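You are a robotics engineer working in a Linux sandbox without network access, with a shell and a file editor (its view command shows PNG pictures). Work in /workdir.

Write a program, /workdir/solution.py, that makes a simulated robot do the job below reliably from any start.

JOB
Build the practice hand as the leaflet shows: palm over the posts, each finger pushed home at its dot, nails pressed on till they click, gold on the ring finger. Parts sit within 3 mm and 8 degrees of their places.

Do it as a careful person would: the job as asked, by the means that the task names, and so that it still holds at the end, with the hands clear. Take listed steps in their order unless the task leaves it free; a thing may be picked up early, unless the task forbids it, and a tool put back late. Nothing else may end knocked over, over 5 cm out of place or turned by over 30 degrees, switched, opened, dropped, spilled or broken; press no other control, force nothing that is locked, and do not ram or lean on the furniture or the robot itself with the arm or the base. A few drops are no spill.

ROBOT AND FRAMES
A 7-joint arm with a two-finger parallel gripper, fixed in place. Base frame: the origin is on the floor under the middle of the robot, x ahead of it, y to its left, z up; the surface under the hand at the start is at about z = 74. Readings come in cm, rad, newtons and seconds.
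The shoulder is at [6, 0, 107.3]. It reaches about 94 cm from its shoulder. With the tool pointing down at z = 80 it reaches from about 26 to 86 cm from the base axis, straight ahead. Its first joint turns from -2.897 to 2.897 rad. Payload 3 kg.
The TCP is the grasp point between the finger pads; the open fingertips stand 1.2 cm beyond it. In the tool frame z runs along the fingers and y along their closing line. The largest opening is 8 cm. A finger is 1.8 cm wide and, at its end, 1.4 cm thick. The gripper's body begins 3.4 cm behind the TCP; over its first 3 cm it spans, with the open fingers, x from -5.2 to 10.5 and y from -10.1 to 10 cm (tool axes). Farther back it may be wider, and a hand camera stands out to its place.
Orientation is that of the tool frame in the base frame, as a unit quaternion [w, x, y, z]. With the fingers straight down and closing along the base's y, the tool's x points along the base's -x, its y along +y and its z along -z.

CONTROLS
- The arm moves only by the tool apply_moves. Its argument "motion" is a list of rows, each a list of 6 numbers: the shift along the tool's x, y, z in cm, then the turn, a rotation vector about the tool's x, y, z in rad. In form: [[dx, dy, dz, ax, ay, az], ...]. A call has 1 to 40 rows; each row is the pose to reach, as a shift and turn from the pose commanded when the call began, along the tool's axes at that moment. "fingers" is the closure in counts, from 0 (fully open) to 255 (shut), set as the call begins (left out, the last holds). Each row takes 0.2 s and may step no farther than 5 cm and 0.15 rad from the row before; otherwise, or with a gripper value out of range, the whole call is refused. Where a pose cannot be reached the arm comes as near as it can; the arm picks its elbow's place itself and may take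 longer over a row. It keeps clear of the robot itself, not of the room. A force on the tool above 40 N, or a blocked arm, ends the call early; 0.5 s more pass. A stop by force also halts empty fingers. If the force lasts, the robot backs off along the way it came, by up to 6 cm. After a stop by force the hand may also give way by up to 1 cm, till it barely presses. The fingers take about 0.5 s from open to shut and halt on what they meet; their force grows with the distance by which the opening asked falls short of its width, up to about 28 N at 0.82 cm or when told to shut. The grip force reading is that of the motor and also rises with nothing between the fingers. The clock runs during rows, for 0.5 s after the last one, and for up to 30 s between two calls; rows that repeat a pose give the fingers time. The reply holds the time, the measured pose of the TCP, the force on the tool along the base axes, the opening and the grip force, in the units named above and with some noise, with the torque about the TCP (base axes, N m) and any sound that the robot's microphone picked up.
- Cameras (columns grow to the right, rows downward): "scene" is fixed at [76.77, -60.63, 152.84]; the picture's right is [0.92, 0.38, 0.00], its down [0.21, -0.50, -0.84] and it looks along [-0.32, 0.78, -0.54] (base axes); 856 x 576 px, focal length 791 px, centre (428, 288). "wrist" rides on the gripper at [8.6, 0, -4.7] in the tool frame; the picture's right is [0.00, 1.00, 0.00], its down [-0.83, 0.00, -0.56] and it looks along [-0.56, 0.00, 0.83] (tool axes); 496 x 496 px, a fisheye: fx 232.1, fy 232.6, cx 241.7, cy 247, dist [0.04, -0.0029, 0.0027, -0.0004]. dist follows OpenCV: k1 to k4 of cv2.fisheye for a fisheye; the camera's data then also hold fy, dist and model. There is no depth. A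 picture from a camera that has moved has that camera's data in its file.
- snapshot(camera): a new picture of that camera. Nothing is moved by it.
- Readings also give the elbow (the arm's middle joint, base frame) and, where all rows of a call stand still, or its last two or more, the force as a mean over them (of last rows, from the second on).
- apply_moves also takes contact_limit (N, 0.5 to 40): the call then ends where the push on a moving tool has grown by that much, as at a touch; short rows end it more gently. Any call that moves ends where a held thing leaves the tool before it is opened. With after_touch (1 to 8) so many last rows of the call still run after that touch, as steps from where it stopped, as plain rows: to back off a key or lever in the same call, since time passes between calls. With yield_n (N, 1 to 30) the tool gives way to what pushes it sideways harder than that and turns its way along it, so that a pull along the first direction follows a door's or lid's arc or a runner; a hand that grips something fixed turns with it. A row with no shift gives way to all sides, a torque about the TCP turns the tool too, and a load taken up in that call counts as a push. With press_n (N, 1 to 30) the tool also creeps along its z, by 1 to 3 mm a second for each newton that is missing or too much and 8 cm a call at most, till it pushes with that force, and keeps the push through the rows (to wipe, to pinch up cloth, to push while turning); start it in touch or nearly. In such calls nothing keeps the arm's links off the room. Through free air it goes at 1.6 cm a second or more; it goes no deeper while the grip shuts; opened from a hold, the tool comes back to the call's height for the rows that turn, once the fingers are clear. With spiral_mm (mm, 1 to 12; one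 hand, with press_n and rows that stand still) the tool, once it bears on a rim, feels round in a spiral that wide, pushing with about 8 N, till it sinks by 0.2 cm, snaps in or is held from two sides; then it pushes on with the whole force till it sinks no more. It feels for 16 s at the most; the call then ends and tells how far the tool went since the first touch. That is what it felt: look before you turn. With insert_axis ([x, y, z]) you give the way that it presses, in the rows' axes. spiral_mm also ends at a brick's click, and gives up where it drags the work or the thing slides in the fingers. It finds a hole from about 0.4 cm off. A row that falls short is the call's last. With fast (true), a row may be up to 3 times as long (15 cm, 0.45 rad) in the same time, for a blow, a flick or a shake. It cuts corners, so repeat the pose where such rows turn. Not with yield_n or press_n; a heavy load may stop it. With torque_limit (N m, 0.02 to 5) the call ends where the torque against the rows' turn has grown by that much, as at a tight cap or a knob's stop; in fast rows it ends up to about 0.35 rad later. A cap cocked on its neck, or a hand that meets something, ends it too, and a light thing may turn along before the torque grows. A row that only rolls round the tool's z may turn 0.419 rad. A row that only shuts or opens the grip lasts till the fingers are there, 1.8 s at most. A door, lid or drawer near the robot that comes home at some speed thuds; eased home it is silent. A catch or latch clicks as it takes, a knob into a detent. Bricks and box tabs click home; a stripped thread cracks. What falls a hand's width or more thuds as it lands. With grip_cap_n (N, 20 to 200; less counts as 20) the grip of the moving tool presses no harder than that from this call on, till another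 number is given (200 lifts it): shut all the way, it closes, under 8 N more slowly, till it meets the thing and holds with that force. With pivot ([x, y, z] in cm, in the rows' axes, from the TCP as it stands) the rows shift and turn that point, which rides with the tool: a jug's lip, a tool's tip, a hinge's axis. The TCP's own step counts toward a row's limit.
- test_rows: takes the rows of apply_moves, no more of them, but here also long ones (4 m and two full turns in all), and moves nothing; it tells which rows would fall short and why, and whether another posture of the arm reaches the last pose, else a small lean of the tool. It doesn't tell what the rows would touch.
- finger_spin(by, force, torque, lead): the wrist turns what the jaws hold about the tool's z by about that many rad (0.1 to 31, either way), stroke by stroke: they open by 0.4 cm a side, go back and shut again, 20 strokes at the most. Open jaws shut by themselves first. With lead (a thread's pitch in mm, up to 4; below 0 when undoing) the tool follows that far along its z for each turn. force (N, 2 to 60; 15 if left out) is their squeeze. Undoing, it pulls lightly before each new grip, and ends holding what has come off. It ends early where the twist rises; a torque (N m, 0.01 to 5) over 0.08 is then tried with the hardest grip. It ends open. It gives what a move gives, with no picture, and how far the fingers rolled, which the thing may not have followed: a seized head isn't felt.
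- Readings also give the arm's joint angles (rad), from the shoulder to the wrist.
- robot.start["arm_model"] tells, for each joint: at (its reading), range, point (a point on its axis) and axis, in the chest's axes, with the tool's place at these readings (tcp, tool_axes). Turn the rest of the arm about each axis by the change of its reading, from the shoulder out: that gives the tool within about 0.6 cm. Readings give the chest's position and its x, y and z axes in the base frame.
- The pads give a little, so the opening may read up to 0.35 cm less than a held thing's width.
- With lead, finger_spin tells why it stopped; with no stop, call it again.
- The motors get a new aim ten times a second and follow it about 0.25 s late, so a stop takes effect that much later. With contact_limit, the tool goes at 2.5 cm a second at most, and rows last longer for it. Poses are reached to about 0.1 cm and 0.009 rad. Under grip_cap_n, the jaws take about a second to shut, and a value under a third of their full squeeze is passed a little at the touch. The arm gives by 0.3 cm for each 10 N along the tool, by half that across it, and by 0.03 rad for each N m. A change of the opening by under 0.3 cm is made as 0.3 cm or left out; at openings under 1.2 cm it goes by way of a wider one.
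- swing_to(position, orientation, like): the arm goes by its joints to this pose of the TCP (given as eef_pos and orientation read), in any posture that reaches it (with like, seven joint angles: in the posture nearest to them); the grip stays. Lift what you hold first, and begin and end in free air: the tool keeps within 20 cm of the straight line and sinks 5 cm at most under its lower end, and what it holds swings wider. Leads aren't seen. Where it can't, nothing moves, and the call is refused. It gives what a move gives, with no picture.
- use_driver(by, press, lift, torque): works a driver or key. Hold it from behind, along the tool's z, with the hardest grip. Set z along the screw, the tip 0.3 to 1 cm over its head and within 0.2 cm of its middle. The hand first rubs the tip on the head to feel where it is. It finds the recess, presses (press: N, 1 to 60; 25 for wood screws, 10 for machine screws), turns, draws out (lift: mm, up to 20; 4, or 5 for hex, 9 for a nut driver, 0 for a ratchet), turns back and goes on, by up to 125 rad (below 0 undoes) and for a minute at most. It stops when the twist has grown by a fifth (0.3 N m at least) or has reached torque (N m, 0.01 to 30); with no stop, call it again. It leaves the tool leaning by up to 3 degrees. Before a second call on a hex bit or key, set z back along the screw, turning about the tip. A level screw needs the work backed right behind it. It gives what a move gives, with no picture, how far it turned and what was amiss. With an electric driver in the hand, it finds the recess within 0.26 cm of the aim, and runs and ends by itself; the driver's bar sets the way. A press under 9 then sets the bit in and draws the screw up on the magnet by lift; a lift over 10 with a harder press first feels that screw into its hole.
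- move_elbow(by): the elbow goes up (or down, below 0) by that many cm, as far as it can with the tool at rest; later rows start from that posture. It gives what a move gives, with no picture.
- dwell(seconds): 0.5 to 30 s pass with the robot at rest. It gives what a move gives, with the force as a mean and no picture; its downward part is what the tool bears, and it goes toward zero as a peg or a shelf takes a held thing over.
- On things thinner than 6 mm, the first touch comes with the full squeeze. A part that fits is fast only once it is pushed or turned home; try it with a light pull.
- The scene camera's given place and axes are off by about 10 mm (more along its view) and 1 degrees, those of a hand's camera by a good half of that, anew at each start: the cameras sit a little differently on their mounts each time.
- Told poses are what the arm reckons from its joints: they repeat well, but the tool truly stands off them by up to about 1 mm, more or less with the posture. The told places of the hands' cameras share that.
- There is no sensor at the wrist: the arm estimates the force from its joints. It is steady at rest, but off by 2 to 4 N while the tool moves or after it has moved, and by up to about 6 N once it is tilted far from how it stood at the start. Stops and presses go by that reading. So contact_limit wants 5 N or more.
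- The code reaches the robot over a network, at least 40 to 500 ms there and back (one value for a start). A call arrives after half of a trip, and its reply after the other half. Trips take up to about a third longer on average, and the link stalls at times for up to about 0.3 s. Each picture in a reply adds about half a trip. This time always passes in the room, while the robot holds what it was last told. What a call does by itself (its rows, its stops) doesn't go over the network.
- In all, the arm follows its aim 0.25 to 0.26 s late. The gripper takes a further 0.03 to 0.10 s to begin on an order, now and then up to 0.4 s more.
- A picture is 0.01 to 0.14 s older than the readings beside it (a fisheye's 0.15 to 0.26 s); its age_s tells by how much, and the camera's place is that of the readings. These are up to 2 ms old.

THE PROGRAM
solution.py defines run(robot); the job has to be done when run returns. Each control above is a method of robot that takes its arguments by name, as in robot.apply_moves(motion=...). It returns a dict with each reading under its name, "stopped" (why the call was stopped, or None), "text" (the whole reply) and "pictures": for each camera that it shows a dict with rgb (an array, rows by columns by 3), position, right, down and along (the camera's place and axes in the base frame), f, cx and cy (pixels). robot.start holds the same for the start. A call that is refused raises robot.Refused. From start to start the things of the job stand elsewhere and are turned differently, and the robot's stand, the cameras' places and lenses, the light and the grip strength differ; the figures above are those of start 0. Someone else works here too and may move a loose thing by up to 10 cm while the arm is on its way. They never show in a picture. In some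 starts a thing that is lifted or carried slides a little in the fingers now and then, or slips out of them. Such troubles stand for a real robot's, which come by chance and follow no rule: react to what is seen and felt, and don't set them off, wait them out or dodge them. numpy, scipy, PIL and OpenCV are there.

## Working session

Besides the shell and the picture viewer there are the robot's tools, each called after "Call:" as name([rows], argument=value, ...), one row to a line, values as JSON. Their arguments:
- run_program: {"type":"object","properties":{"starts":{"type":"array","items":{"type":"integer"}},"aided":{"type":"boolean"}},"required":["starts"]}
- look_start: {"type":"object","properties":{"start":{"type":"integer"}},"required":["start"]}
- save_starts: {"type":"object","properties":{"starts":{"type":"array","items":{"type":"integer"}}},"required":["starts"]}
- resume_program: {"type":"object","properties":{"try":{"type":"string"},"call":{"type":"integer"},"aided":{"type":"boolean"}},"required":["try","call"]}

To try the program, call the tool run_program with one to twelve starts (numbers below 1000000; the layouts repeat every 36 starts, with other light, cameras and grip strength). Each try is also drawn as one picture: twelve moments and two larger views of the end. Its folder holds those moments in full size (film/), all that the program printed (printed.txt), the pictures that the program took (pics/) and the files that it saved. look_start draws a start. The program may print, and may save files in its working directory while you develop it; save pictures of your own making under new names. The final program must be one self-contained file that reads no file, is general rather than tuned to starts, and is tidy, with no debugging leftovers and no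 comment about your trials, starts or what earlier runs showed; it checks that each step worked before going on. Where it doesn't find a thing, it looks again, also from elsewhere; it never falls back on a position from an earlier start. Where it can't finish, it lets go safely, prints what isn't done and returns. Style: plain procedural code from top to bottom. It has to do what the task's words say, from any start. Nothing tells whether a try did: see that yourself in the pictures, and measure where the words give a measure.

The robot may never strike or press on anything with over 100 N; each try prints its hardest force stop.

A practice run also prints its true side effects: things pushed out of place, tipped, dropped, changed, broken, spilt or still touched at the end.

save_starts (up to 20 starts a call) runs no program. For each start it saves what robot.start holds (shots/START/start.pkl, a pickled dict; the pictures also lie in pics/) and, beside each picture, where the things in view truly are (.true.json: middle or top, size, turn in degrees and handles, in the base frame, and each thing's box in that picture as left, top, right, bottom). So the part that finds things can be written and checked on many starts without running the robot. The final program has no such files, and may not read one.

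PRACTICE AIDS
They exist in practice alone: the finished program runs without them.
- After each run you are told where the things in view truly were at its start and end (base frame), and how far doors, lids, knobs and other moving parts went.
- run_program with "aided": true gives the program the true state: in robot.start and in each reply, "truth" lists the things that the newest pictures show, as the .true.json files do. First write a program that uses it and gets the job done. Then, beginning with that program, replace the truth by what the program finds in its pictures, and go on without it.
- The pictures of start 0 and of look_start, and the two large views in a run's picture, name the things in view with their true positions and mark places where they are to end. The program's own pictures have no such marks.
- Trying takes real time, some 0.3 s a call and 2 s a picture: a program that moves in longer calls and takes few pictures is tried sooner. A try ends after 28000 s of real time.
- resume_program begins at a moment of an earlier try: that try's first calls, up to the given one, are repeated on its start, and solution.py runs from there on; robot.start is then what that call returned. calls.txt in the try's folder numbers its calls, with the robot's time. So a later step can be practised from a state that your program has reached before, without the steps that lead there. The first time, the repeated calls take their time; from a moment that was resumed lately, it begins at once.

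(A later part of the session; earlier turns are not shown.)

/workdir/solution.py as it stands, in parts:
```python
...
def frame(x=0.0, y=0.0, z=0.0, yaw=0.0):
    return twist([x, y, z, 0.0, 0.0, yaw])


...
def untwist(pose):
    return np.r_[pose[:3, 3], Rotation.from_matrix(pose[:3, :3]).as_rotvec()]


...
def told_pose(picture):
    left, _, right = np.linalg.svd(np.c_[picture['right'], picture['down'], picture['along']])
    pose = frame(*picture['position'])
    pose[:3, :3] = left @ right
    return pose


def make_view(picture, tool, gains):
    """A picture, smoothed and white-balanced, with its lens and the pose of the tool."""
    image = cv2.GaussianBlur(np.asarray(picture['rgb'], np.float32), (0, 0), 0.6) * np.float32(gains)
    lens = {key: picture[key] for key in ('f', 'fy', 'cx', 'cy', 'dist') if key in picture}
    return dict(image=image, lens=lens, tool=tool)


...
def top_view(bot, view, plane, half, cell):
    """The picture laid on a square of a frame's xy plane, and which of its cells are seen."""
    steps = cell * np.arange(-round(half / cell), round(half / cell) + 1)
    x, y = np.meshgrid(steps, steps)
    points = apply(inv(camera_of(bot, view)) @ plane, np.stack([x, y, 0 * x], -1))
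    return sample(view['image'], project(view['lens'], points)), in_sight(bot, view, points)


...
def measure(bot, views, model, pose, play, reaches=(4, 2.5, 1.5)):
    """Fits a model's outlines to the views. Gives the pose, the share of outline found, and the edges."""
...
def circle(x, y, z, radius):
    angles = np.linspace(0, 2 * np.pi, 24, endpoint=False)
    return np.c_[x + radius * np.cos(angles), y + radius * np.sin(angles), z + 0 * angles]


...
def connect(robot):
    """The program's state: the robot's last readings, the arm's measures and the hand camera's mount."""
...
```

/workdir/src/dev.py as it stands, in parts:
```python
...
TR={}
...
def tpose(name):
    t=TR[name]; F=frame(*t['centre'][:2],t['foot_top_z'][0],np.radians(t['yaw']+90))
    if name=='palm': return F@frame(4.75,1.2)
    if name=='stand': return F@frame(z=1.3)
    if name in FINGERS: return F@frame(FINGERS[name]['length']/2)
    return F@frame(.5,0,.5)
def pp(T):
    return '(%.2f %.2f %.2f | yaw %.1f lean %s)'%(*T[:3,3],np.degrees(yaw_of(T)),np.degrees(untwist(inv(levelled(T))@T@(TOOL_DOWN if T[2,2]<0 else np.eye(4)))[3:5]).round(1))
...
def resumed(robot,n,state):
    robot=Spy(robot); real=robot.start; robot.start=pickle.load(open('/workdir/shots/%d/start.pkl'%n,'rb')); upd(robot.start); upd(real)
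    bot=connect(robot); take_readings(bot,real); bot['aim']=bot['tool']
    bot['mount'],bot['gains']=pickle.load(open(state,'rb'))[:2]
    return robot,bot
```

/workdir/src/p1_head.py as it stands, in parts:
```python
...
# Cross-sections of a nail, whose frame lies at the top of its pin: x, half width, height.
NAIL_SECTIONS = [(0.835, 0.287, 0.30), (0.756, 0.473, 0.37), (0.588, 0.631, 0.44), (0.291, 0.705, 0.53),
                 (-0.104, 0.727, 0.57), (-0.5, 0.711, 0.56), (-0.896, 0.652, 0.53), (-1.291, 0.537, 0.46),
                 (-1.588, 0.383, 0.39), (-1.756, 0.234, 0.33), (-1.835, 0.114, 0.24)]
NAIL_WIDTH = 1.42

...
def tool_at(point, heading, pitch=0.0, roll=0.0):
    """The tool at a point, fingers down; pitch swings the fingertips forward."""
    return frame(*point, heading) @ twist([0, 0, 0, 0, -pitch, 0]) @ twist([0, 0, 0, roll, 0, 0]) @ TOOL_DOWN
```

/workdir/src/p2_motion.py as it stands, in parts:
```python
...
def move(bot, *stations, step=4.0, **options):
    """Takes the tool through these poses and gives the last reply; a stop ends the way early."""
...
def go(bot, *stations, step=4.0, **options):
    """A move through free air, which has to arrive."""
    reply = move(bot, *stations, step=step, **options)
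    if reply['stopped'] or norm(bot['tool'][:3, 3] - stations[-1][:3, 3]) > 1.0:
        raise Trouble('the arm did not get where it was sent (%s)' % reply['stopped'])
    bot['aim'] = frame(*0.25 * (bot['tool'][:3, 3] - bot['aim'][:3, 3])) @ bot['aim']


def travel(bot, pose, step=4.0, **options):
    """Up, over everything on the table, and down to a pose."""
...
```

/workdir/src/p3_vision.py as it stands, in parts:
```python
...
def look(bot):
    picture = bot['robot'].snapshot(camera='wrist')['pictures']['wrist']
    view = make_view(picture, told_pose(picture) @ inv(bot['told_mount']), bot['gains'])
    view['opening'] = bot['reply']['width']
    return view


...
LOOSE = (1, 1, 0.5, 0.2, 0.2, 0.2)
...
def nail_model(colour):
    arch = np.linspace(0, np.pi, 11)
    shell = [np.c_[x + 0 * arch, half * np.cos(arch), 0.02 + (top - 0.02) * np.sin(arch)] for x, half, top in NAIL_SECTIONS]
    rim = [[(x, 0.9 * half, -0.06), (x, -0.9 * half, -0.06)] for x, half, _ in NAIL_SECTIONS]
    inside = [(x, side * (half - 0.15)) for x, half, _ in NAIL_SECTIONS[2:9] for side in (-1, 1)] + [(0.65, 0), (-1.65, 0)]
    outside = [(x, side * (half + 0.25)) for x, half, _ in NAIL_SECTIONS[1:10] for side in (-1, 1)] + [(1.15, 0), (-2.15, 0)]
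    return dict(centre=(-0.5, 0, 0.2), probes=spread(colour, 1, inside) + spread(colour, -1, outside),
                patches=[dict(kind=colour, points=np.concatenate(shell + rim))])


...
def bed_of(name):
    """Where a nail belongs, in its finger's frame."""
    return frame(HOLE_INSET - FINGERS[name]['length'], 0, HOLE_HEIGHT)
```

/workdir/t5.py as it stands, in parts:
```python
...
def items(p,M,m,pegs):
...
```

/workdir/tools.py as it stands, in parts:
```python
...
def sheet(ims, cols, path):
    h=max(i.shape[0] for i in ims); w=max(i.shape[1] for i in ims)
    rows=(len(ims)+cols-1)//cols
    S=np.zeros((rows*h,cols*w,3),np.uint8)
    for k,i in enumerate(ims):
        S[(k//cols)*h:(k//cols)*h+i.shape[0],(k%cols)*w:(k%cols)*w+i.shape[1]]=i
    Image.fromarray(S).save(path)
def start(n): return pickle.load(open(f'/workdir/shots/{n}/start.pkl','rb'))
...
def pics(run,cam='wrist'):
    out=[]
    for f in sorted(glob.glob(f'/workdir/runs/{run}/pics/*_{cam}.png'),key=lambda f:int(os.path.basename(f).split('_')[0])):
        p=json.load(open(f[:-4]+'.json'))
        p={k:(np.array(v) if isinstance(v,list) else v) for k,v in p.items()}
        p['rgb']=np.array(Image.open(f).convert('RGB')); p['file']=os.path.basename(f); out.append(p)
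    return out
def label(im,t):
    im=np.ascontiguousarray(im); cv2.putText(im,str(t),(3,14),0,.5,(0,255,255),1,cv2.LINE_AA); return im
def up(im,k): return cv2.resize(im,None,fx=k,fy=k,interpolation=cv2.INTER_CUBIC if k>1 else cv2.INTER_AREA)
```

```bash
cd /workdir && cat src/dev.py src/exp3.py src/exp5.py src/exp6.py tools.py build.sh; ls runs/010_start24 runs/010_start24/pics; cat runs/010_start24/printed.txt; tail -50 runs/010_start24/calls.txt | cut -c1-200
```

```text
# ---- dev helpers
np.set_printoptions(precision=3,suppress=True,linewidth=200)
TR={}
def upd(r):
    for t in r.get('truth') or []:
        TR[t['name'].replace('practice ','').replace(' finger','') if 'nail' not in t['name'] else 'nail%.0f_%.0f'%tuple(t['centre'][:2])]=t
def tpose(name):
    t=TR[name]; F=frame(*t['centre'][:2],t['foot_top_z'][0],np.radians(t['yaw']+90))
    if name=='palm': return F@frame(4.75,1.2)
    if name=='stand': return F@frame(z=1.3)
    if name in FINGERS: return F@frame(FINGERS[name]['length']/2)
    return F@frame(.5,0,.5)
def pp(T):
    return '(%.2f %.2f %.2f | yaw %.1f lean %s)'%(*T[:3,3],np.degrees(yaw_of(T)),np.degrees(untwist(inv(levelled(T))@T@(TOOL_DOWN if T[2,2]<0 else np.eye(4)))[3:5]).round(1))
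def rep(tag,r):
    extra=[l for l in r['text'].split('\n') if l.split(':')[0] not in ('time','eef_pos','orientation','force','ft_torque','width','grasp_force','joint angles','elbow','chest position','chest axes','stops so far','mean force',"joints allow a turn about the tool's z of")]
    print(tag,r['eef_pos'],'F',r['force'],'w',r['width'],r['grasp_force'],(r['stopped'] or '')[:60],[e for e in extra if not e.startswith('stopped')])
class Spy:
    def __init__(s,robot): s.r=robot; s.start=robot.start; s.Refused=robot.Refused; s.n=0; s.loud=False; upd(robot.start)
    def __getattr__(s,k):
        f=getattr(s.r,k)
        def g(**kw):
            r=f(**kw); s.n+=1; upd(r)
            if k=='apply_moves' and (s.loud or r['stopped'] or 'sound' in r['text'] or 'heard' in r['text'] or 'click' in r['text']): rep('  #%d %s'%(s.n,{a:b for a,b in kw.items() if a!='motion'}),r)
            return r
        return g
import pickle
def resumed(robot,n,state):
    robot=Spy(robot); real=robot.start; robot.start=pickle.load(open('/workdir/shots/%d/start.pkl'%n,'rb')); upd(robot.start); upd(real)
    bot=connect(robot); take_readings(bot,real); bot['aim']=bot['tool']
    bot['mount'],bot['gains']=pickle.load(open(state,'rb'))[:2]
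    return robot,bot
def run(robot):
    robot=Spy(robot); bot=connect(robot); print({k:v for k,v in bot.items() if k not in('robot','reply')})
    stand=tpose('stand')
    go(bot,tool_at(apply(stand,[0,0,25]),yaw_of(stand))); v=look(bot)
    c,seen=top_view(bot,v,stand,40,.5); bot['gains']=white_balance(c[seen]); print(bot['gains'])
    print(robot.test_rows(motion=[[0,0,10,0,0,0],[-40,0,10,0,0,0]]))
    palm=calibrate(bot,tpose('palm')); print('palm',pp(palm),pp(tpose('palm')))
    posts=stand@frame(*POSTS_ON_STAND); M=posts_model(); views=[]
    for y,x in ((0,-2),(5,-1),(-5,-1)):
        travel(bot,tool_at(apply(posts,[x,y,7]),yaw_of(posts))); views.append(look(bot))
    p0,sc=find(bot,views[0],M,posts,2,.1); posts,sh,_=measure(bot,views,M,p0,LYING,(8,5,3,2)); print('posts',pp(p0),sc,pp(posts),sh)
    for v in views: print('   ',pp(measure(bot,[v],M,posts,LYING,(3,2))[0]))
    PM=palm_model()
    hold=tool_at((0.3,0,2.3),0)
    travel(bot,raised(levelled(palm)@hold,5)); v=look(bot); palm,sh,_=measure(bot,[v],PM,palm,LOOSE); print('palm',pp(palm),sh)
    robot.loud=True
    g=levelled(palm)@hold; go(bot,g,step=1.5); settle(bot,g); print('want',pp(g),pp(bot['tool']))
    v=look(bot); print('w',set_jaws(bot,0)); v=look(bot); p,sh,_=measure(bot,[v],PM,palm,LOOSE); print('palm gripped',pp(p),sh,pp(inv(v['tool']@TOOL_DOWN)@p))
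    held=inv(v['tool'])@p
    travel(bot,raised(posts,4.3)@inv(held),step=2.5)
    v=look(bot); p,sh,_=measure(bot,[v],PM,v['tool']@held,LOOSE); print('palm carried',pp(p),sh,pp(inv(v['tool']@TOOL_DOWN)@p)); held=inv(v['tool'])@p
    settle(bot,raised(posts,3.6)@inv(held)); look(bot)
    move(bot,raised(posts,-.4)@inv(held),step=.3,contact_limit=8); print('palm at',pp(bot['tool']@held),pp(posts))
    look(bot); set_jaws(bot,8); go(bot,raised(bot['tool'],7)); v=look(bot)
    p,sh,_=measure(bot,[v],PM,posts,LOOSE); print('palm placed',pp(p),sh,TR['palm'])
    # touch the stand with shut jaws
    travel(bot,tool_at(apply(stand,[-5,6,3]),yaw_of(stand)),fingers=255); look(bot)
    move(bot,tool_at(apply(stand,[-5,6,.5]),yaw_of(stand)),step=.1,contact_limit=5); look(bot)
    send(bot,[np.zeros(6)]*3)
    for k in range(4): send(bot,[[0,0,-.1,0,0,0]]*3)
    go(bot,raised(bot['tool'],8))
    pickle.dump((bot['mount'],bot['gains']),open('state.pkl','wb'))
import pickle
import pickle
def run(robot):
    robot,bot=resumed(robot,24,'/workdir/runs/006_start24/state.pkl')
    PM=palm_model(); v=look(bot)
    palm,sh,_=measure(bot,[v],PM,tpose('palm'),LEVEL); print('palm',pp(palm),sh)
    go(bot,tool_at(apply(palm,[-8,10,25]),yaw_of(palm))); look(bot)
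    for name in ['ring','middle']:
        FM=finger_model(name); L=FINGERS[name]['length']; f=tpose(name)
        travel(bot,f@tool_at((1,0,7),0),fingers=counts(2.9)); v1=look(bot)
        f,sc=find(bot,v1,FM,f,3); f,sh,_=measure(bot,[v1],FM,f,LYING); print(name,sc,pp(f),sh,pp(tpose(name)))
        hold=tool_at((-L/2-.3,0,1.55),0)
        go(bot,raised(f@hold,2.2)); v2=look(bot)
        f,sh,_=measure(bot,[v1,v2],FM,f,(1,1,.5,0,.2,.2)); print('  two views',pp(f),sh)
        f=levelled(f); go(bot,f@hold,step=1); w=set_jaws(bot,0); v=look(bot)
        p,sh,_=measure(bot,[v],FM,f,LYING); print('  gripped',w,pp(p),sh); held=inv(v['tool'])@p
        stage=palm@seat_of(name)@frame(-3.0)
        travel(bot,raised(stage,.6)@inv(held),step=3); v=look(bot)
        p,sh,_=measure(bot,[v],FM,v['tool']@held,LYING); print('  carried',pp(inv(v['tool']@held)@p),sh)
        move(bot,raised(stage,-.2)@inv(held),step=.1,contact_limit=5); print('  down',pp(bot['tool']@held))
        set_jaws(bot,w+.6); go(bot,raised(bot['aim'],2.5)); go(bot,bot['aim']@frame(-4)); v=look(bot)
        palm,sh,_=measure(bot,[v],PM,palm,LYING); f,sh2,_=measure(bot,[v],FM,stage,LYING); print('  palm',pp(palm),sh,'finger',pp(inv(stage)@f),sh2)
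        hold=tool_at((-L+1.5,0,1.45),0)
        go(bot,raised(f@hold,2.5),f@hold,step=1.5); w=set_jaws(bot,0); v=look(bot)
        palm,sh,_=measure(bot,[v],PM,palm,LYING); p,sh2,_=measure(bot,[v],FM,f,LYING); print('  regripped',w,pp(palm),sh,pp(inv(f)@p),sh2); held=inv(v['tool'])@p
        seat=palm@seat_of(name)
        go(bot,seat@frame(-1.9,0,.03)@inv(held),step=.5); v=look(bot)
        p,sh2,_=measure(bot,[v],FM,v['tool']@held,LYING); print('  ready',pp(inv(seat)@p),sh2)
        for x in np.arange(-1.6,.9,.15):
            r=move(bot,seat@frame(x,0,.03)@inv(held),step=.076)
            F=seat[:3,:3].T@r['force']; print('   %.2f'%x,(inv(seat)@bot['tool']@held)[:3,3].round(2),F.round(1),r['width'])
            if r['stopped'] or F[0]<-28: break
        v=look(bot); set_jaws(bot,w+.4); go(bot,raised(bot['tool'],3)); go(bot,bot['aim']@frame(-6)); v=look(bot)
        palm,sh,_=measure(bot,[v],PM,palm,LYING); p,sh2,_=measure(bot,[v],FM,seat,LYING); print('  done',pp(palm),pp(inv(palm@seat_of(name))@p),sh2)
def run(robot):
    robot,bot=resumed(robot,24,'/workdir/runs/006_start24/state.pkl')
    PM=palm_model()
    def survey():
        palm=tpose('palm'); travel(bot,viewpoint(bot,apply(palm,[-12,0,2]),yaw_of(palm),10,.1),fingers=0); v=look(bot)
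        palm,sc=find(bot,v,PM,palm,1,.1); palm,sh,_=measure(bot,[v],PM,palm,LEVEL); print('palm',pp(palm),sh); out={}
        for n in ('ring','middle'):
            s=palm@seat_of(n); f,sc=find(bot,v,finger_model(n),s,1,.1); out[n],sh,_=measure(bot,[v],finger_model(n),f,LYING); print('  ',n,pp(inv(s)@out[n]),sh)
        return out
    look(bot); F=survey()
    hold=F['ring']@tool_at((-6.3,0,1.5),0)
    go(bot,raised(hold,3),fingers=counts(2.1)); go(bot,hold,step=1); set_jaws(bot,0)
    for x in list(np.arange(0,-.95,-.15))+list(np.arange(-.75,.25,.15)):
        r=move(bot,hold@frame(-x),step=.076); print('   %.2f'%x,(inv(hold)@bot['tool'])[:3,3].round(2),(F['ring'][:3,:3].T@r['force']).round(1))
    set_jaws(bot,2.1); go(bot,raised(bot['aim'],4)); F=survey()
    # nail
    k=sorted(k for k in TR if 'nail' in k)[3]; n=tpose(k); NM=nail_model('gold')
    travel(bot,n@tool_at((4,0,5),0),fingers=counts(3)); v1=look(bot)
    n,sc=find(bot,v1,NM,n,2); print('nail',sc,pp(n),pp(tpose(k)))
    hold=tool_at((-.1,0,1.27-.2),0)
    go(bot,raised(n@hold,1.8)); v2=look(bot)
    n,sh,_=measure(bot,[v1,v2],NM,n,LEVEL); print('  two',pp(n),sh)
    go(bot,n@hold,step=.5); v=look(bot); p,sh,_=measure(bot,[v],NM,n,LYING); print('  at',pp(inv(n)@p),sh)
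    w=set_jaws(bot,0); v=look(bot); p,sh,_=measure(bot,[v],NM,n,LYING); print('  gripped',w,pp(inv(n)@p),sh,bot['reply']['force']); held=inv(v['tool'])@p
    robot.loud=True
    go(bot,raised(bot['aim'],1.2),step=.3); v=look(bot); p,sh,_=measure(bot,[v],NM,v['tool']@held,LYING); print('  lifted',pp(inv(v['tool']@held)@p),sh)
    go(bot,raised(bot['aim'],3)@frame(-7)); look(bot)
    bed=F['ring']@bed_of('ring')
    travel(bot,raised(bed,.9)@inv(held),step=3); v=look(bot); p,sh,_=measure(bot,[v],NM,v['tool']@held,LYING); print('  carried',pp(inv(v['tool']@held)@p),sh)
    robot.scene=robot.snapshot(camera='scene'); robot.loud=False
    for z in np.arange(.75,-.8,-.12):
        r=move(bot,raised(bed,z)@inv(held),step=.07); print('   %.2f'%z,(inv(bed)@bot['tool']@held)[:3,3].round(2),r['force'],r['width'])
        if r['stopped'] or r['force'][2]>25: break
    v=look(bot); p,sh,_=measure(bot,[v],NM,v['tool']@held,LOOSE); print('  pressed',pp(inv(v['tool']@held)@p),sh)
    set_jaws(bot,2.2); go(bot,raised(bot['tool'],2),fingers=counts(2.2)); go(bot,bot['aim'],fingers=0); v1=look(bot); go(bot,bed@tool_at((8,0,3),0)); v2=look(bot)
    p,sh,_=measure(bot,[v1,v2],NM,bed,LOOSE); print('  placed',pp(inv(bed)@p),sh)
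    go(bot,bed@tool_at((0,0,3),0)); go(bot,bed@tool_at((0,2,2.5),-np.pi/2)); look(bot)
import pickle, json, numpy as np, cv2
from PIL import Image
def sheet(ims, cols, path):
    h=max(i.shape[0] for i in ims); w=max(i.shape[1] for i in ims)
    rows=(len(ims)+cols-1)//cols
    S=np.zeros((rows*h,cols*w,3),np.uint8)
    for k,i in enumerate(ims):
        S[(k//cols)*h:(k//cols)*h+i.shape[0],(k%cols)*w:(k%cols)*w+i.shape[1]]=i
    Image.fromarray(S).save(path)
def start(n): return pickle.load(open(f'/workdir/shots/{n}/start.pkl','rb'))
def truth(n,cam='scene'): return json.load(open(f'/workdir/shots/{n}/pics/000_{cam}.true.json'))['things']
import glob, os
from scipy.spatial.transform import Rotation as Ro
np.set_printoptions(precision=3,suppress=True,linewidth=200)
def pics(run,cam='wrist'):
    out=[]
    for f in sorted(glob.glob(f'/workdir/runs/{run}/pics/*_{cam}.png'),key=lambda f:int(os.path.basename(f).split('_')[0])):
        p=json.load(open(f[:-4]+'.json'))
        p={k:(np.array(v) if isinstance(v,list) else v) for k,v in p.items()}
        p['rgb']=np.array(Image.open(f).convert('RGB')); p['file']=os.path.basename(f); out.append(p)
    return out
def label(im,t):
    im=np.ascontiguousarray(im); cv2.putText(im,str(t),(3,14),0,.5,(0,255,255),1,cv2.LINE_AA); return im
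def up(im,k): return cv2.resize(im,None,fx=k,fy=k,interpolation=cv2.INTER_CUBIC if k>1 else cv2.INTER_AREA)
#!/bin/bash
cd /workdir; cat src/p[0-9]*.py "$@" > solution.py; python3 -c "import solution"
runs/010_start24:
calls.txt
film
film.png
pics
printed.txt
solution.py

runs/010_start24/pics:
157_wrist.json
157_wrist.png
159_wrist.json
159_wrist.png
183_wrist.json
183_wrist.png
186_wrist.json
186_wrist.png
188_wrist.json
188_wrist.png
190_wrist.json
190_wrist.png
192_wrist.json
192_wrist.png
194_wrist.json
194_wrist.png
196_wrist.json
196_wrist.png
199_wrist.json
199_wrist.png
200_scene.json
200_scene.png
214_wrist.json
214_wrist.png
218_wrist.json
218_wrist.png
220_wrist.json
220_wrist.png
224_wrist.json
224_wrist.png
palm (47.36 48.53 75.21 | yaw 45.7 lean [0. 0.]) 0.8829787234042553
   ring (-0.09 0.01 0.00 | yaw 0.7 lean [0. 0.]) 1.0
   middle (-0.07 0.02 0.00 | yaw 0.4 lean [0. 0.]) 1.0
   0.00 [-0.01 -0.06 -0.04] [-2.1 -2.   3.2]
   -0.15 [ 0.14 -0.03 -0.01] [-0.9 -2.5  1.7]
   -0.30 [ 0.27  0.01 -0.04] [-0.2 -2.4  1.2]
   -0.45 [ 0.46  0.01 -0.02] [-0.1 -2.1  0.6]
   -0.60 [ 0.54 -0.04 -0.01] [-0.  -1.6  0.7]
   -0.75 [ 0.74 -0.01 -0.02] [ 0.1 -1.3  0.1]
   -0.90 [0.88 0.04 0.  ] [ 0.3 -1.7  0. ]
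   -0.75 [ 0.72 -0.02 -0.03] [-0.4 -1.9  0.1]
   -0.60 [ 0.59 -0.04 -0.02] [-1.2 -1.8  0.1]
   -0.45 [ 0.51  0.02 -0.03] [-0.9 -1.4  0.1]
   -0.30 [ 0.28  0.05 -0.03] [-1.5 -1.2  0.1]
   -0.15 [ 0.14  0.01 -0.02] [-1.4 -1.4  0.4]
   0.00 [ 0.01 -0.03 -0.03] [-1.8 -1.3  0.6]
   0.15 [-0.01 -0.01 -0.02] [-6.  -1.2  2.2]
palm (47.35 48.59 75.23 | yaw 45.7 lean [0. 0.]) 0.8882978723404256
   ring (-0.08 0.00 0.00 | yaw 1.1 lean [0. 0.]) 1.0
   middle (-0.08 0.02 0.00 | yaw 0.4 lean [0. 0.]) 1.0
nail 0.707054615020752 (68.38 17.83 76.00 | yaw 41.0 lean [0. 0.]) (68.38 17.83 76.00 | yaw 41.0 lean [0. 0.])
  two (68.37 17.77 76.03 | yaw 41.0 lean [0. 0.]) 0.9053254437869822
  at (-0.08 0.03 0.00 | yaw 0.9 lean [0. 0.]) 0.875
  gripped 1.25 (-0.08 0.03 0.00 | yaw 0.2 lean [0. 0.]) 0.8181818181818182 [0.6, -1.7, 0.9]
  #33 {} [68.31, 17.75, 78.32] F [0.2, -2.1, -1.4] w 1.25 23.8  []
  lifted (-0.01 0.06 0.00 | yaw 2.6 lean [ 0. -0.]) 0.7272727272727273
  #35 {} [73.6, 22.34, 81.34] F [0.5, -2.4, -0.3] w 1.25 23.9  []
  #37 {} [33.77, 37.47, 78.42] F [0.2, -0.9, 1.0] w 1.25 23.9  []
  carried (0.05 -0.10 0.00 | yaw -4.0 lean [ 0. -0.]) 0.7441860465116279
   0.75 [-0.   -0.02  0.75] [0.4, -0.5, 0.8] 1.25
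   0.63 [ 0.01 -0.02  0.62] [0.5, -0.7, 0.6] 1.25
   0.51 [ 0.   -0.01  0.58] [0.6, -0.8, 2.1] 1.25
   0.39 [-0.03  0.02  0.51] [-0.4, -1.6, 5.3] 1.25
   0.27 [-0.11  0.02  0.31] [-0.7, -2.8, 4.7] 1.25
   0.15 [-0.1   0.01  0.16] [-1.9, -2.9, 3.1] 1.25
   0.03 [-0.07  0.02  0.12] [-0.5, -2.7, 1.8] 1.25
   -0.09 [-0.06 -0.07  0.07] [-1.8, -2.6, 5.5] 1.25
   -0.21 [-0.05 -0.04  0.03] [-2.4, -4.9, 8.9] 1.25
   -0.33 [-0.03 -0.02 -0.02] [-2.2, -3.7, 10.6] 1.25
   -0.45 [-0.01 -0.02 -0.04] [-2.6, -4.3, 13.9] 1.25
  #51 {} [33.75, 37.45, 77.61] F [-0.3, -3.8, 5.0] w 1.25 24.3 stopped in row 3: the force on the tool passed its limit at  []
   -0.57 [-0.01 -0.03  0.02] [-0.3, -3.8, 5.0] 1.25
  pressed (0.22 -0.03 -0.15 | yaw -2.0 lean [4.  0.4]) 1.0
  placed (0.07 -0.07 0.23 | yaw -0.8 lean [-3.7  0.3]) 0.8095238095238095
143 165.6 s apply_moves
144 166.8 s apply_moves
145 168.0 s apply_moves
146 169.1 s apply_moves
147 170.3 s apply_moves
148 171.4 s apply_moves
149 172.6 s apply_moves
150 173.8 s apply_moves
151 174.9 s apply_moves
152 176.5 s apply_moves
153 177.7 s apply_moves
154 180.3 s apply_moves
155 180.3 s snapshot
156 184.4 s apply_moves
157 184.5 s snapshot
158 185.7 s apply_moves
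159 185.8 s snapshot
160 187.4 s apply_moves
161 187.4 s snapshot
162 188.6 s apply_moves
163 188.7 s snapshot
164 190.5 s apply_moves
165 190.6 s snapshot
166 191.8 s apply_moves
167 191.8 s snapshot
168 197.0 s apply_moves
169 197.1 s snapshot
170 197.2 s snapshot
171 198.4 s apply_moves
172 199.6 s apply_moves
173 200.7 s apply_moves
174 201.9 s apply_moves
175 203.2 s apply_moves
176 204.4 s apply_moves
177 205.5 s apply_moves
178 206.7 s apply_moves
179 207.9 s apply_moves
180 209.0 s apply_moves
181 210.2 s apply_moves
182 211.3 s apply_moves
183 211.4 s snapshot
184 213.5 s apply_moves
185 214.4 s apply_moves
186 215.6 s apply_moves
187 215.6 s snapshot
188 216.8 s apply_moves
189 216.9 s snapshot
190 218.3 s apply_moves
191 221.7 s apply_moves
192 221.8 s snapshot
```

```bash
cd /workdir && python3 -c "
from tools import *
P=pics('010_start24')
print([p['file'] for p in P])
sel=[P[i] for i in (3,5,7,8,9,10,11,12,13)]
sheet([label(up(p['rgb'],0.8),p['file']) for p in sel],3,'tmp/a.png')
"
```

```text
['157_wrist.png', '159_wrist.png', '183_wrist.png', '186_wrist.png', '188_wrist.png', '190_wrist.png', '192_wrist.png', '194_wrist.png', '196_wrist.png', '199_wrist.png', '214_wrist.png', '218_wrist.png', '220_wrist.png', '224_wrist.png']
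```

View /workdir/tmp/a.png

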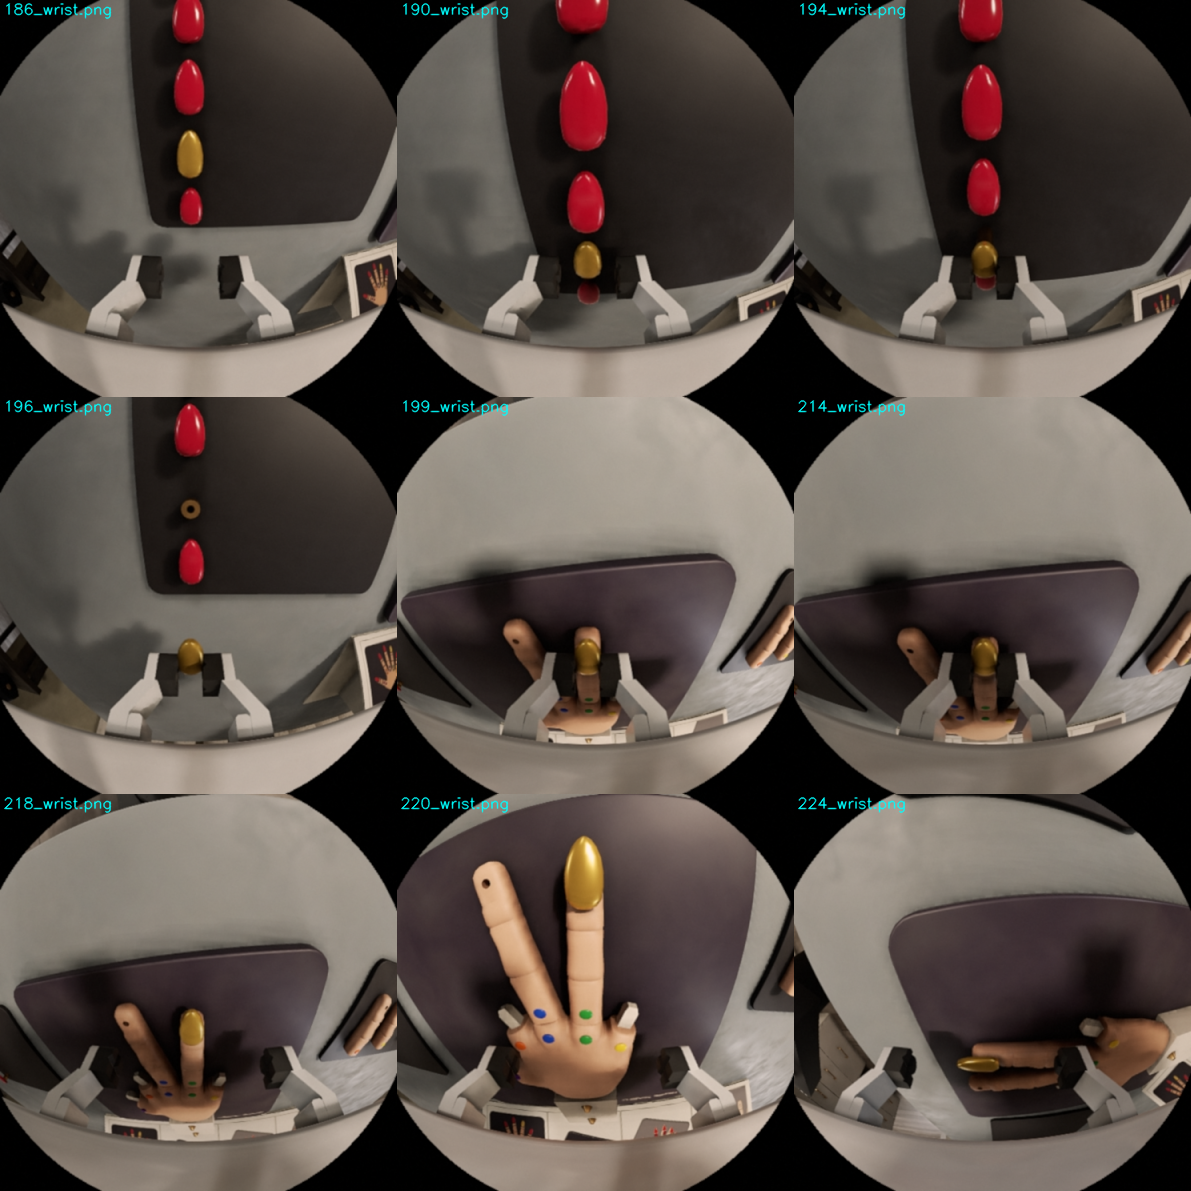

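```bash
cd /workdir && ./build.sh src/dev.py && cat > t9.py <<'E'
from tools import *
from solution import *
bot=dict(robot=None); s=start(24)
class R: start=s
bot=connect(R); bot['mount'],bot['gains']=pickle.load(open('runs/006_start24/state.pkl','rb'))[:2]
P={p['file'].split('_')[0]:p for p in pics('010_start24')}
def V(k,op=8):
    p=P[str(k)]; v=make_view(p,told_pose(p)@inv(bot['told_mount']),bot['gains']); v['opening']=op; return v
n=frame(68.37,17.77,76.0,np.radians(41))
ims=[]
for k in (186,188,196):
    c,seen=top_view(bot,V(k),n,2.2,.0125); c=np.uint8(np.clip(c*1.5,0,255)); 
    m=c.shape[0]//2; cv2.line(c,(m,0),(m,2*m),(0,255,0),1); cv2.line(c,(0,m),(2*m,m),(0,255,0),1); ims.append(label(c,k))
hm=dict(centre=(0,0,0),patches=[dict(kind='hole',points=circle(0,0,0,.15),whole=True)])
print(untwist(inv(n)@measure(bot,[V(196)],hm,n,(1,1,0,0,0,0))[0]))
hm=dict(centre=(0,0,0),patches=[dict(kind='brass',points=circle(0,0,0,.42),whole=True)])
print(untwist(inv(n)@measure(bot,[V(196)],hm,n,(1,1,0,0,0,0))[0]))
for k,(x,y) in ((224,(225,340)),(214,(240,320)),(199,(240,320))):
    ims.append(label(up(P[str(k)]['rgb'][y-35:y+35,x-35:x+35],5),k))
sheet(ims,3,'tmp/a.png')
E
python3 t9.py
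```

```text
[ 0.103  0.031  0.     0.     0.    -0.   ]
[-0.09   0.044  0.     0.     0.    -0.   ]
```

View /workdir/tmp/a.png

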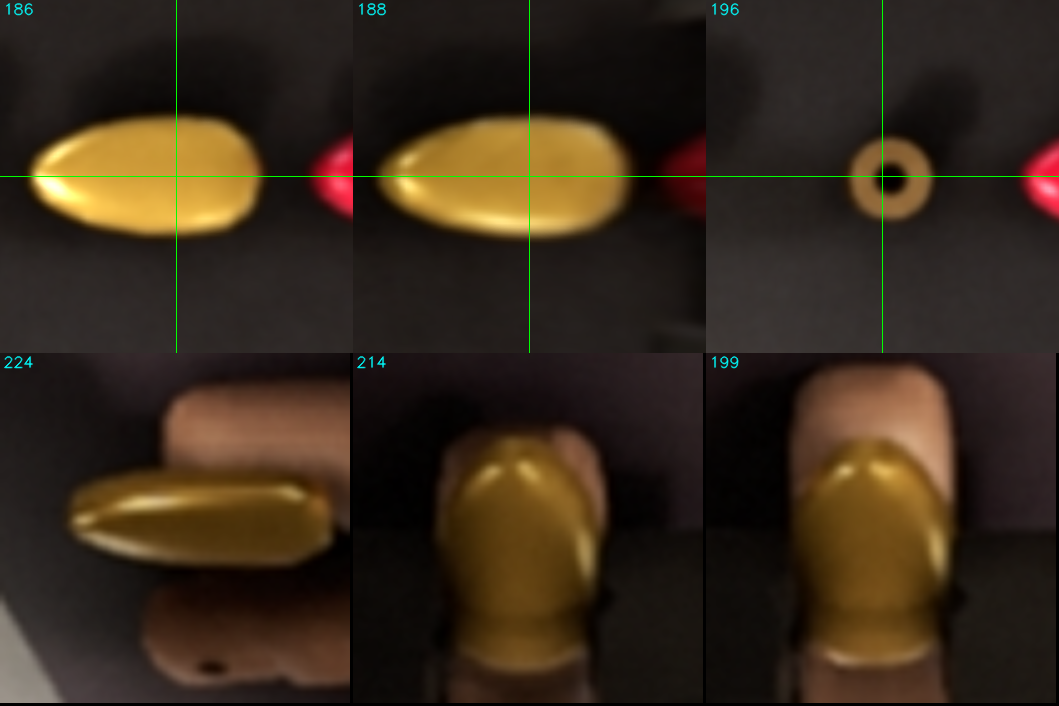

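```bash
cd /workdir && python3 - <<'E'
import re
s=open('src/p1_head.py').read()
old=s[s.index('NAIL_SECTIONS = '):s.index('NAIL_WIDTH')]
new='''NAIL_SECTIONS = [(0.735, 0.287, 0.30), (0.656, 0.473, 0.37), (0.488, 0.631, 0.44), (0.191, 0.705, 0.53),
                 (-0.204, 0.727, 0.57), (-0.6, 0.711, 0.56), (-0.996, 0.652, 0.53), (-1.391, 0.537, 0.46),
                 (-1.688, 0.383, 0.39), (-1.856, 0.234, 0.33), (-1.935, 0.114, 0.24)]
'''
open('src/p1_head.py','w').write(s.replace(old,new))
s=open('src/p3_vision.py').read()
s=s.replace("[(0.65, 0), (-1.65, 0)]","[(0.55, 0), (-1.75, 0)]").replace("[(1.15, 0), (-2.15, 0)]","[(1.05, 0), (-2.25, 0)]").replace("centre=(-0.5, 0, 0.2)","centre=(-0.6, 0, 0.2)")
open('src/p3_vision.py','w').write(s)
s=open('src/dev.py').read()
s=s.replace("F@frame(.5,0,.5)","F@frame(.6,0,.5)")
open('src/dev.py','w').write(s)
E
cat > src/exp7.py <<'E'
def run(robot):
    robot,bot=resumed(robot,24,'/workdir/runs/006_start24/state.pkl')
    ring=tpose('ring'); bed=ring@bed_of('ring'); print(pp(ring),pp(bed)); NM=nail_model('gold')
    def check():
        travel(bot,bed@tool_at((0,0,3),0),fingers=0); v1=look(bot); go(bot,bed@tool_at((8,0,3),0)); v2=look(bot)
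        p,sh,_=measure(bot,[v1,v2],NM,bed,LOOSE); print('  placed',pp(inv(bed)@p),sh)
        print([ (k,t['centre'],t['foot_top_z']) for k,t in TR.items() if 'nail' in k and t['centre'][0]<40])
    check()
    go(bot,bed@tool_at((0,0,3),0),fingers=255); go(bot,bed@tool_at((0,0,2.3),0),step=.5); look(bot)
    robot.loud=False
    for z in np.arange(2.2,.7,-.1):
        r=move(bot,bed@tool_at((0,0,z),0),step=.06); print('   %.2f'%z,(inv(bed)@bot['tool'])[:3,3].round(2),r['force'],r['width'],[k for k in r if k not in robot.start])
        if r['stopped'] or r['force'][2]>28: break
    print(r['text']); look(bot)
    go(bot,bed@tool_at((0,0,3),0),step=.5); check()
E
./build.sh src/dev.py src/exp7.py
```

```text
(no output)
```

Call:
resume_program(try="010_start24", call=192, aided=true)

```text
start 24: the program ran to its end; ended at 254 s after 29 calls; force stops 1, the hardest at 40 N; side effects: none; picture: runs/011_start24/film.png
truly, at the start (base frame, cm): practice stand middle [42.1, 41.6, 76.2], turned -44.0 degrees; practice palm middle [59.1, 23.0, 75.9], turned -49.0 degrees; practice ring finger middle [14.8, 66.8, 75.4], turned -54.0 degrees; practice thumb middle [17.3, 63.0, 75.4], turned -61.0 degrees; practice middle finger middle [19.6, 59.5, 75.4], turned -57.0 degrees; practice little finger middle [21.9, 56.0, 75.4], turned -52.0 degrees; practice index finger middle [24.4, 52.2, 75.4], turned -59.0 degrees; practice nail middle [59.8, 10.4, 76.0], turned -49.0 degrees; practice nail middle [62.5, 12.8, 76.0], turned -49.0 degrees; practice nail middle [65.2, 15.1, 76.0], turned -49.0 degrees; practice nail middle [68.0, 17.5, 76.0], turned -49.0 degrees; practice nail middle [70.7, 19.9, 76.0], turned -49.0 degrees; finger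 board middle [19.6, 59.5, 74.3], turned -57.0 degrees; practice hand leaflet middle [57.3, 63.0, 87.3], turned -46.0 degrees
truly, at the end (base frame, cm): practice stand middle [42.5, 41.9, 76.2], turned -44.0 degrees; practice palm middle [45.0, 44.3, 76.7], turned -44.0 degrees; practice ring finger middle [36.0, 39.3, 76.1], turned -52.0 degrees; practice thumb middle [17.3, 63.0, 75.4], turned -61.0 degrees; practice middle finger middle [37.9, 36.6, 76.1], turned -37.0 degrees; practice little finger middle [21.9, 56.0, 75.4], turned -52.0 degrees; practice index finger middle [24.4, 52.2, 75.4], turned -59.0 degrees; practice nail middle [59.8, 10.4, 76.0], turned -49.0 degrees; practice nail middle [62.5, 12.8, 76.0], turned -49.0 degrees; practice nail middle [65.2, 15.1, 76.0], turned -49.0 degrees; practice nail middle [33.3, 37.2, 76.6], turned -52.0 degrees; practice nail middle [70.7, 19.9, 76.0], turned -49.0 degrees; practice hand leaflet middle [57.3, 63.0, 87.3], turned -46.0 degrees; finger board middle [19.6, 59.5, 74.3], turned -57.0 degrees; palm board middle [60.9, 20.9, 75.0], turned -49.0 degrees
s z of", 'stops so far', 'truth']
   2.10 [ 0.02 -0.01  2.1 ] [-0.3, -1.5, 1.5] 0.0 ["joints allow a turn about the tool's z of", 'stops so far', 'truth']
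   2.00 [0.01 0.01 2.02] [-0.2, -1.4, 1.3] 0.0 ["joints allow a turn about the tool's z of", 'stops so far', 'truth']
   1.90 [-0.01  0.    1.92] [-0.1, -1.4, 1.6] 0.0 ["joints allow a turn about the tool's z of", 'stops so far', 'truth']
   1.80 [0.   0.   1.88] [0.0, -1.5, 3.1] 0.0 ["joints allow a turn about the tool's z of", 'stops so far', 'truth']
   1.70 [0.   0.   1.87] [0.2, -1.5, 4.1] 0.0 ["joints allow a turn about the tool's z of", 'stops so far', 'truth']
   1.60 [0.01 0.02 1.8 ] [-0.5, -2.1, 6.6] 0.0 ["joints allow a turn about the tool's z of", 'stops so far', 'truth']
   1.50 [0.03 0.02 1.7 ] [-1.0, -2.0, 7.8] 0.0 ["joints allow a turn about the tool's z of", 'stops so far', 'truth']
   1.40 [0.03 0.03 1.67] [-1.2, -2.4, 9.5] 0.0 ["joints allow a turn about the tool's z of", 'stops so far', 'truth']
   1.30 [0.03 0.01 1.65] [-0.8, -1.4, 11.3] 0.0 ["joints allow a turn about the tool's z of", 'stops so far', 'truth']
   1.20 [ 0.04 -0.    1.63] [-2.0, -3.3, 12.3] 0.0 ["joints allow a turn about the tool's z of", 'stops so far', 'truth']
  #19 {} [33.76, 37.5, 78.14] F [-3.4, -4.9, 15.6] w 0.0 17.4  ['heard: snap']
   1.10 [0.01 0.01 1.64] [-3.4, -4.9, 15.6] 0.0 ["joints allow a turn about the tool's z of", 'heard', 'stops so far', 'truth']
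   1.00 [0.02 0.03 1.7 ] [-3.3, -5.4, 18.5] 0.0 ["joints allow a turn about the tool's z of", 'stops so far', 'truth']
   0.90 [0.02 0.04 1.69] [-3.8, -6.4, 22.8] 0.0 ["joints allow a turn about the tool's z of", 'stops so far', 'truth']
   0.80 [0.02 0.04 1.69] [-4.5, -7.2, 25.5] 0.0 ["joints allow a turn about the tool's z of", 'stops so far', 'truth']
   0.70 [0.02 0.05 1.69] [-7.2, -7.5, 28.6] 0.0 ["joints allow a turn about the tool's z of", 'stops so far', 'truth']
time: 249.0
eef_pos: [33.75, 37.54, 78.19]
orientation: [0.0, -0.336, 0.942, 0.002]
force: [-7.2, -7.5, 28.6]
ft_torque: [0.14, 0.05, 0.0]
width: 0.0
grasp_force: 17.1
joint angles: [1.236, 0.4, -0.244, 2.47, 0.342, 0.297, -0.003]
elbow: [14.3, 17.9, 133.3]
joints allow a turn about the tool's z of: [2.618, -4.712]
chest position: [-0.05, -0.06, 107.3]
chest axes: [[1.0, 0.0, 0.0005], [0.0, 1.0, 0.0005], [-0.0005, -0.0005, 1.0]]
stops so far: 2, the hardest at 40 N
  placed (0.08 -0.03 0.03 | yaw -0.9 lean [-0.5  1.2]) 0.9423076923076923
[('nail33_37', [33.3, 37.2, 76.6], [76.1, 77.0])]
```

```bash
cd /workdir && python3 -c "
from PIL import Image
i=Image.open('runs/011_start24/film.png'); print(i.size)
"; ls runs/011_start24/film; python3 -c "
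import json
for t in json.load(open('/workdir/shots/24/pics/000_scene.true.json'))['things']: print(t)
print([k for k in json.load(open('/workdir/shots/24/pics/000_scene.true.json'))])
" | cut -c1-330
```

```text
(1280, 1000)
00_151s.png
01_159s.png
02_168s.png
03_178s.png
04_187s.png
05_198s.png
06_198s.png
07_209s.png
08_222s.png
09_234s.png
10_247s.png
11_254s.png
{'name': 'practice stand', 'centre': [42.1, 41.6, 76.2], 'size': [25.0, 27.0, 4.5], 'yaw': -44.0, 'tilt': 0, 'foot_top_z': [74.0, 78.5], 'box': [300, 160, 497, 351]}
{'name': 'practice palm', 'centre': [59.1, 23.0, 75.9], 'size': [10.7, 15.6, 2.7], 'yaw': -49.0, 'tilt': 0, 'foot_top_z': [74.6, 77.3], 'box': [488, 267, 567, 367]}
{'name': 'practice ring finger', 'centre': [14.8, 66.8, 75.4], 'size': [1.7, 7.6, 1.6], 'yaw': -54.0, 'tilt': 0, 'foot_top_z': [74.6, 76.2], 'box': [189, 174, 205, 186]}
{'name': 'practice thumb', 'centre': [17.3, 63.0, 75.4], 'size': [1.9, 5.4, 1.6], 'yaw': -61.0, 'tilt': 0, 'foot_top_z': [74.6, 76.2], 'box': [211, 178, 236, 196]}
{'name': 'practice middle finger', 'centre': [19.6, 59.5, 75.4], 'size': [1.7, 8.3, 1.6], 'yaw': -57.0, 'tilt': 0, 'foot_top_z': [74.6, 76.2], 'box': [224, 177, 263, 216]}
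{'name': 'practice little finger', 'centre': [21.9, 56.0, 75.4], 'size': [1.6, 6.0, 1.6], 'yaw': -52.0, 'tilt': 0, 'foot_top_z': [74.6, 76.2], 'box': [248, 193, 275, 225]}
{'name': 'practice index finger', 'centre': [24.4, 52.2, 75.4], 'size': [1.7, 7.0, 1.6], 'yaw': -59.0, 'tilt': 0, 'foot_top_z': [74.6, 76.2], 'box': [264, 208, 299, 243]}
{'name': 'practice nail', 'centre': [59.8, 10.4, 76.0], 'size': [1.4, 2.7, 0.9], 'yaw': -49.0, 'tilt': 0, 'foot_top_z': [75.5, 76.5], 'box': [565, 385, 577, 402]}
{'name': 'practice nail', 'centre': [62.5, 12.8, 76.0], 'size': [1.4, 2.7, 0.9], 'yaw': -49.0, 'tilt': 0, 'foot_top_z': [75.5, 76.5], 'box': [575, 365, 587, 382]}
{'name': 'practice nail', 'centre': [65.2, 15.1, 76.0], 'size': [1.4, 2.7, 0.9], 'yaw': -49.0, 'tilt': 0, 'foot_top_z': [75.5, 76.5], 'box': [585, 346, 597, 362]}
{'name': 'practice nail', 'centre': [68.0, 17.5, 76.0], 'size': [1.4, 2.7, 0.9], 'yaw': -49.0, 'tilt': 0, 'foot_top_z': [75.5, 76.5], 'box': [595, 327, 607, 343]}
{'name': 'practice nail', 'centre': [70.7, 19.9, 76.0], 'size': [1.4, 2.7, 0.9], 'yaw': -49.0, 'tilt': 0, 'foot_top_z': [75.5, 76.5], 'box': [605, 308, 617, 324]}
{'name': 'finger board', 'centre': [19.6, 59.5, 74.3], 'size': [23.0, 13.0, 0.6], 'yaw': -57.0, 'tilt': 0, 'foot_top_z': [74.0, 74.6], 'box': [173, 172, 317, 264]}
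{'name': 'practice hand leaflet', 'centre': [57.3, 63.0, 87.3], 'size': [42.0, 19.3, 26.5], 'yaw': -46.0, 'tilt': 0, 'foot_top_z': [74.0, 100.5], 'box': [320, 0, 603, 214]}
['time_s', 'things']
```

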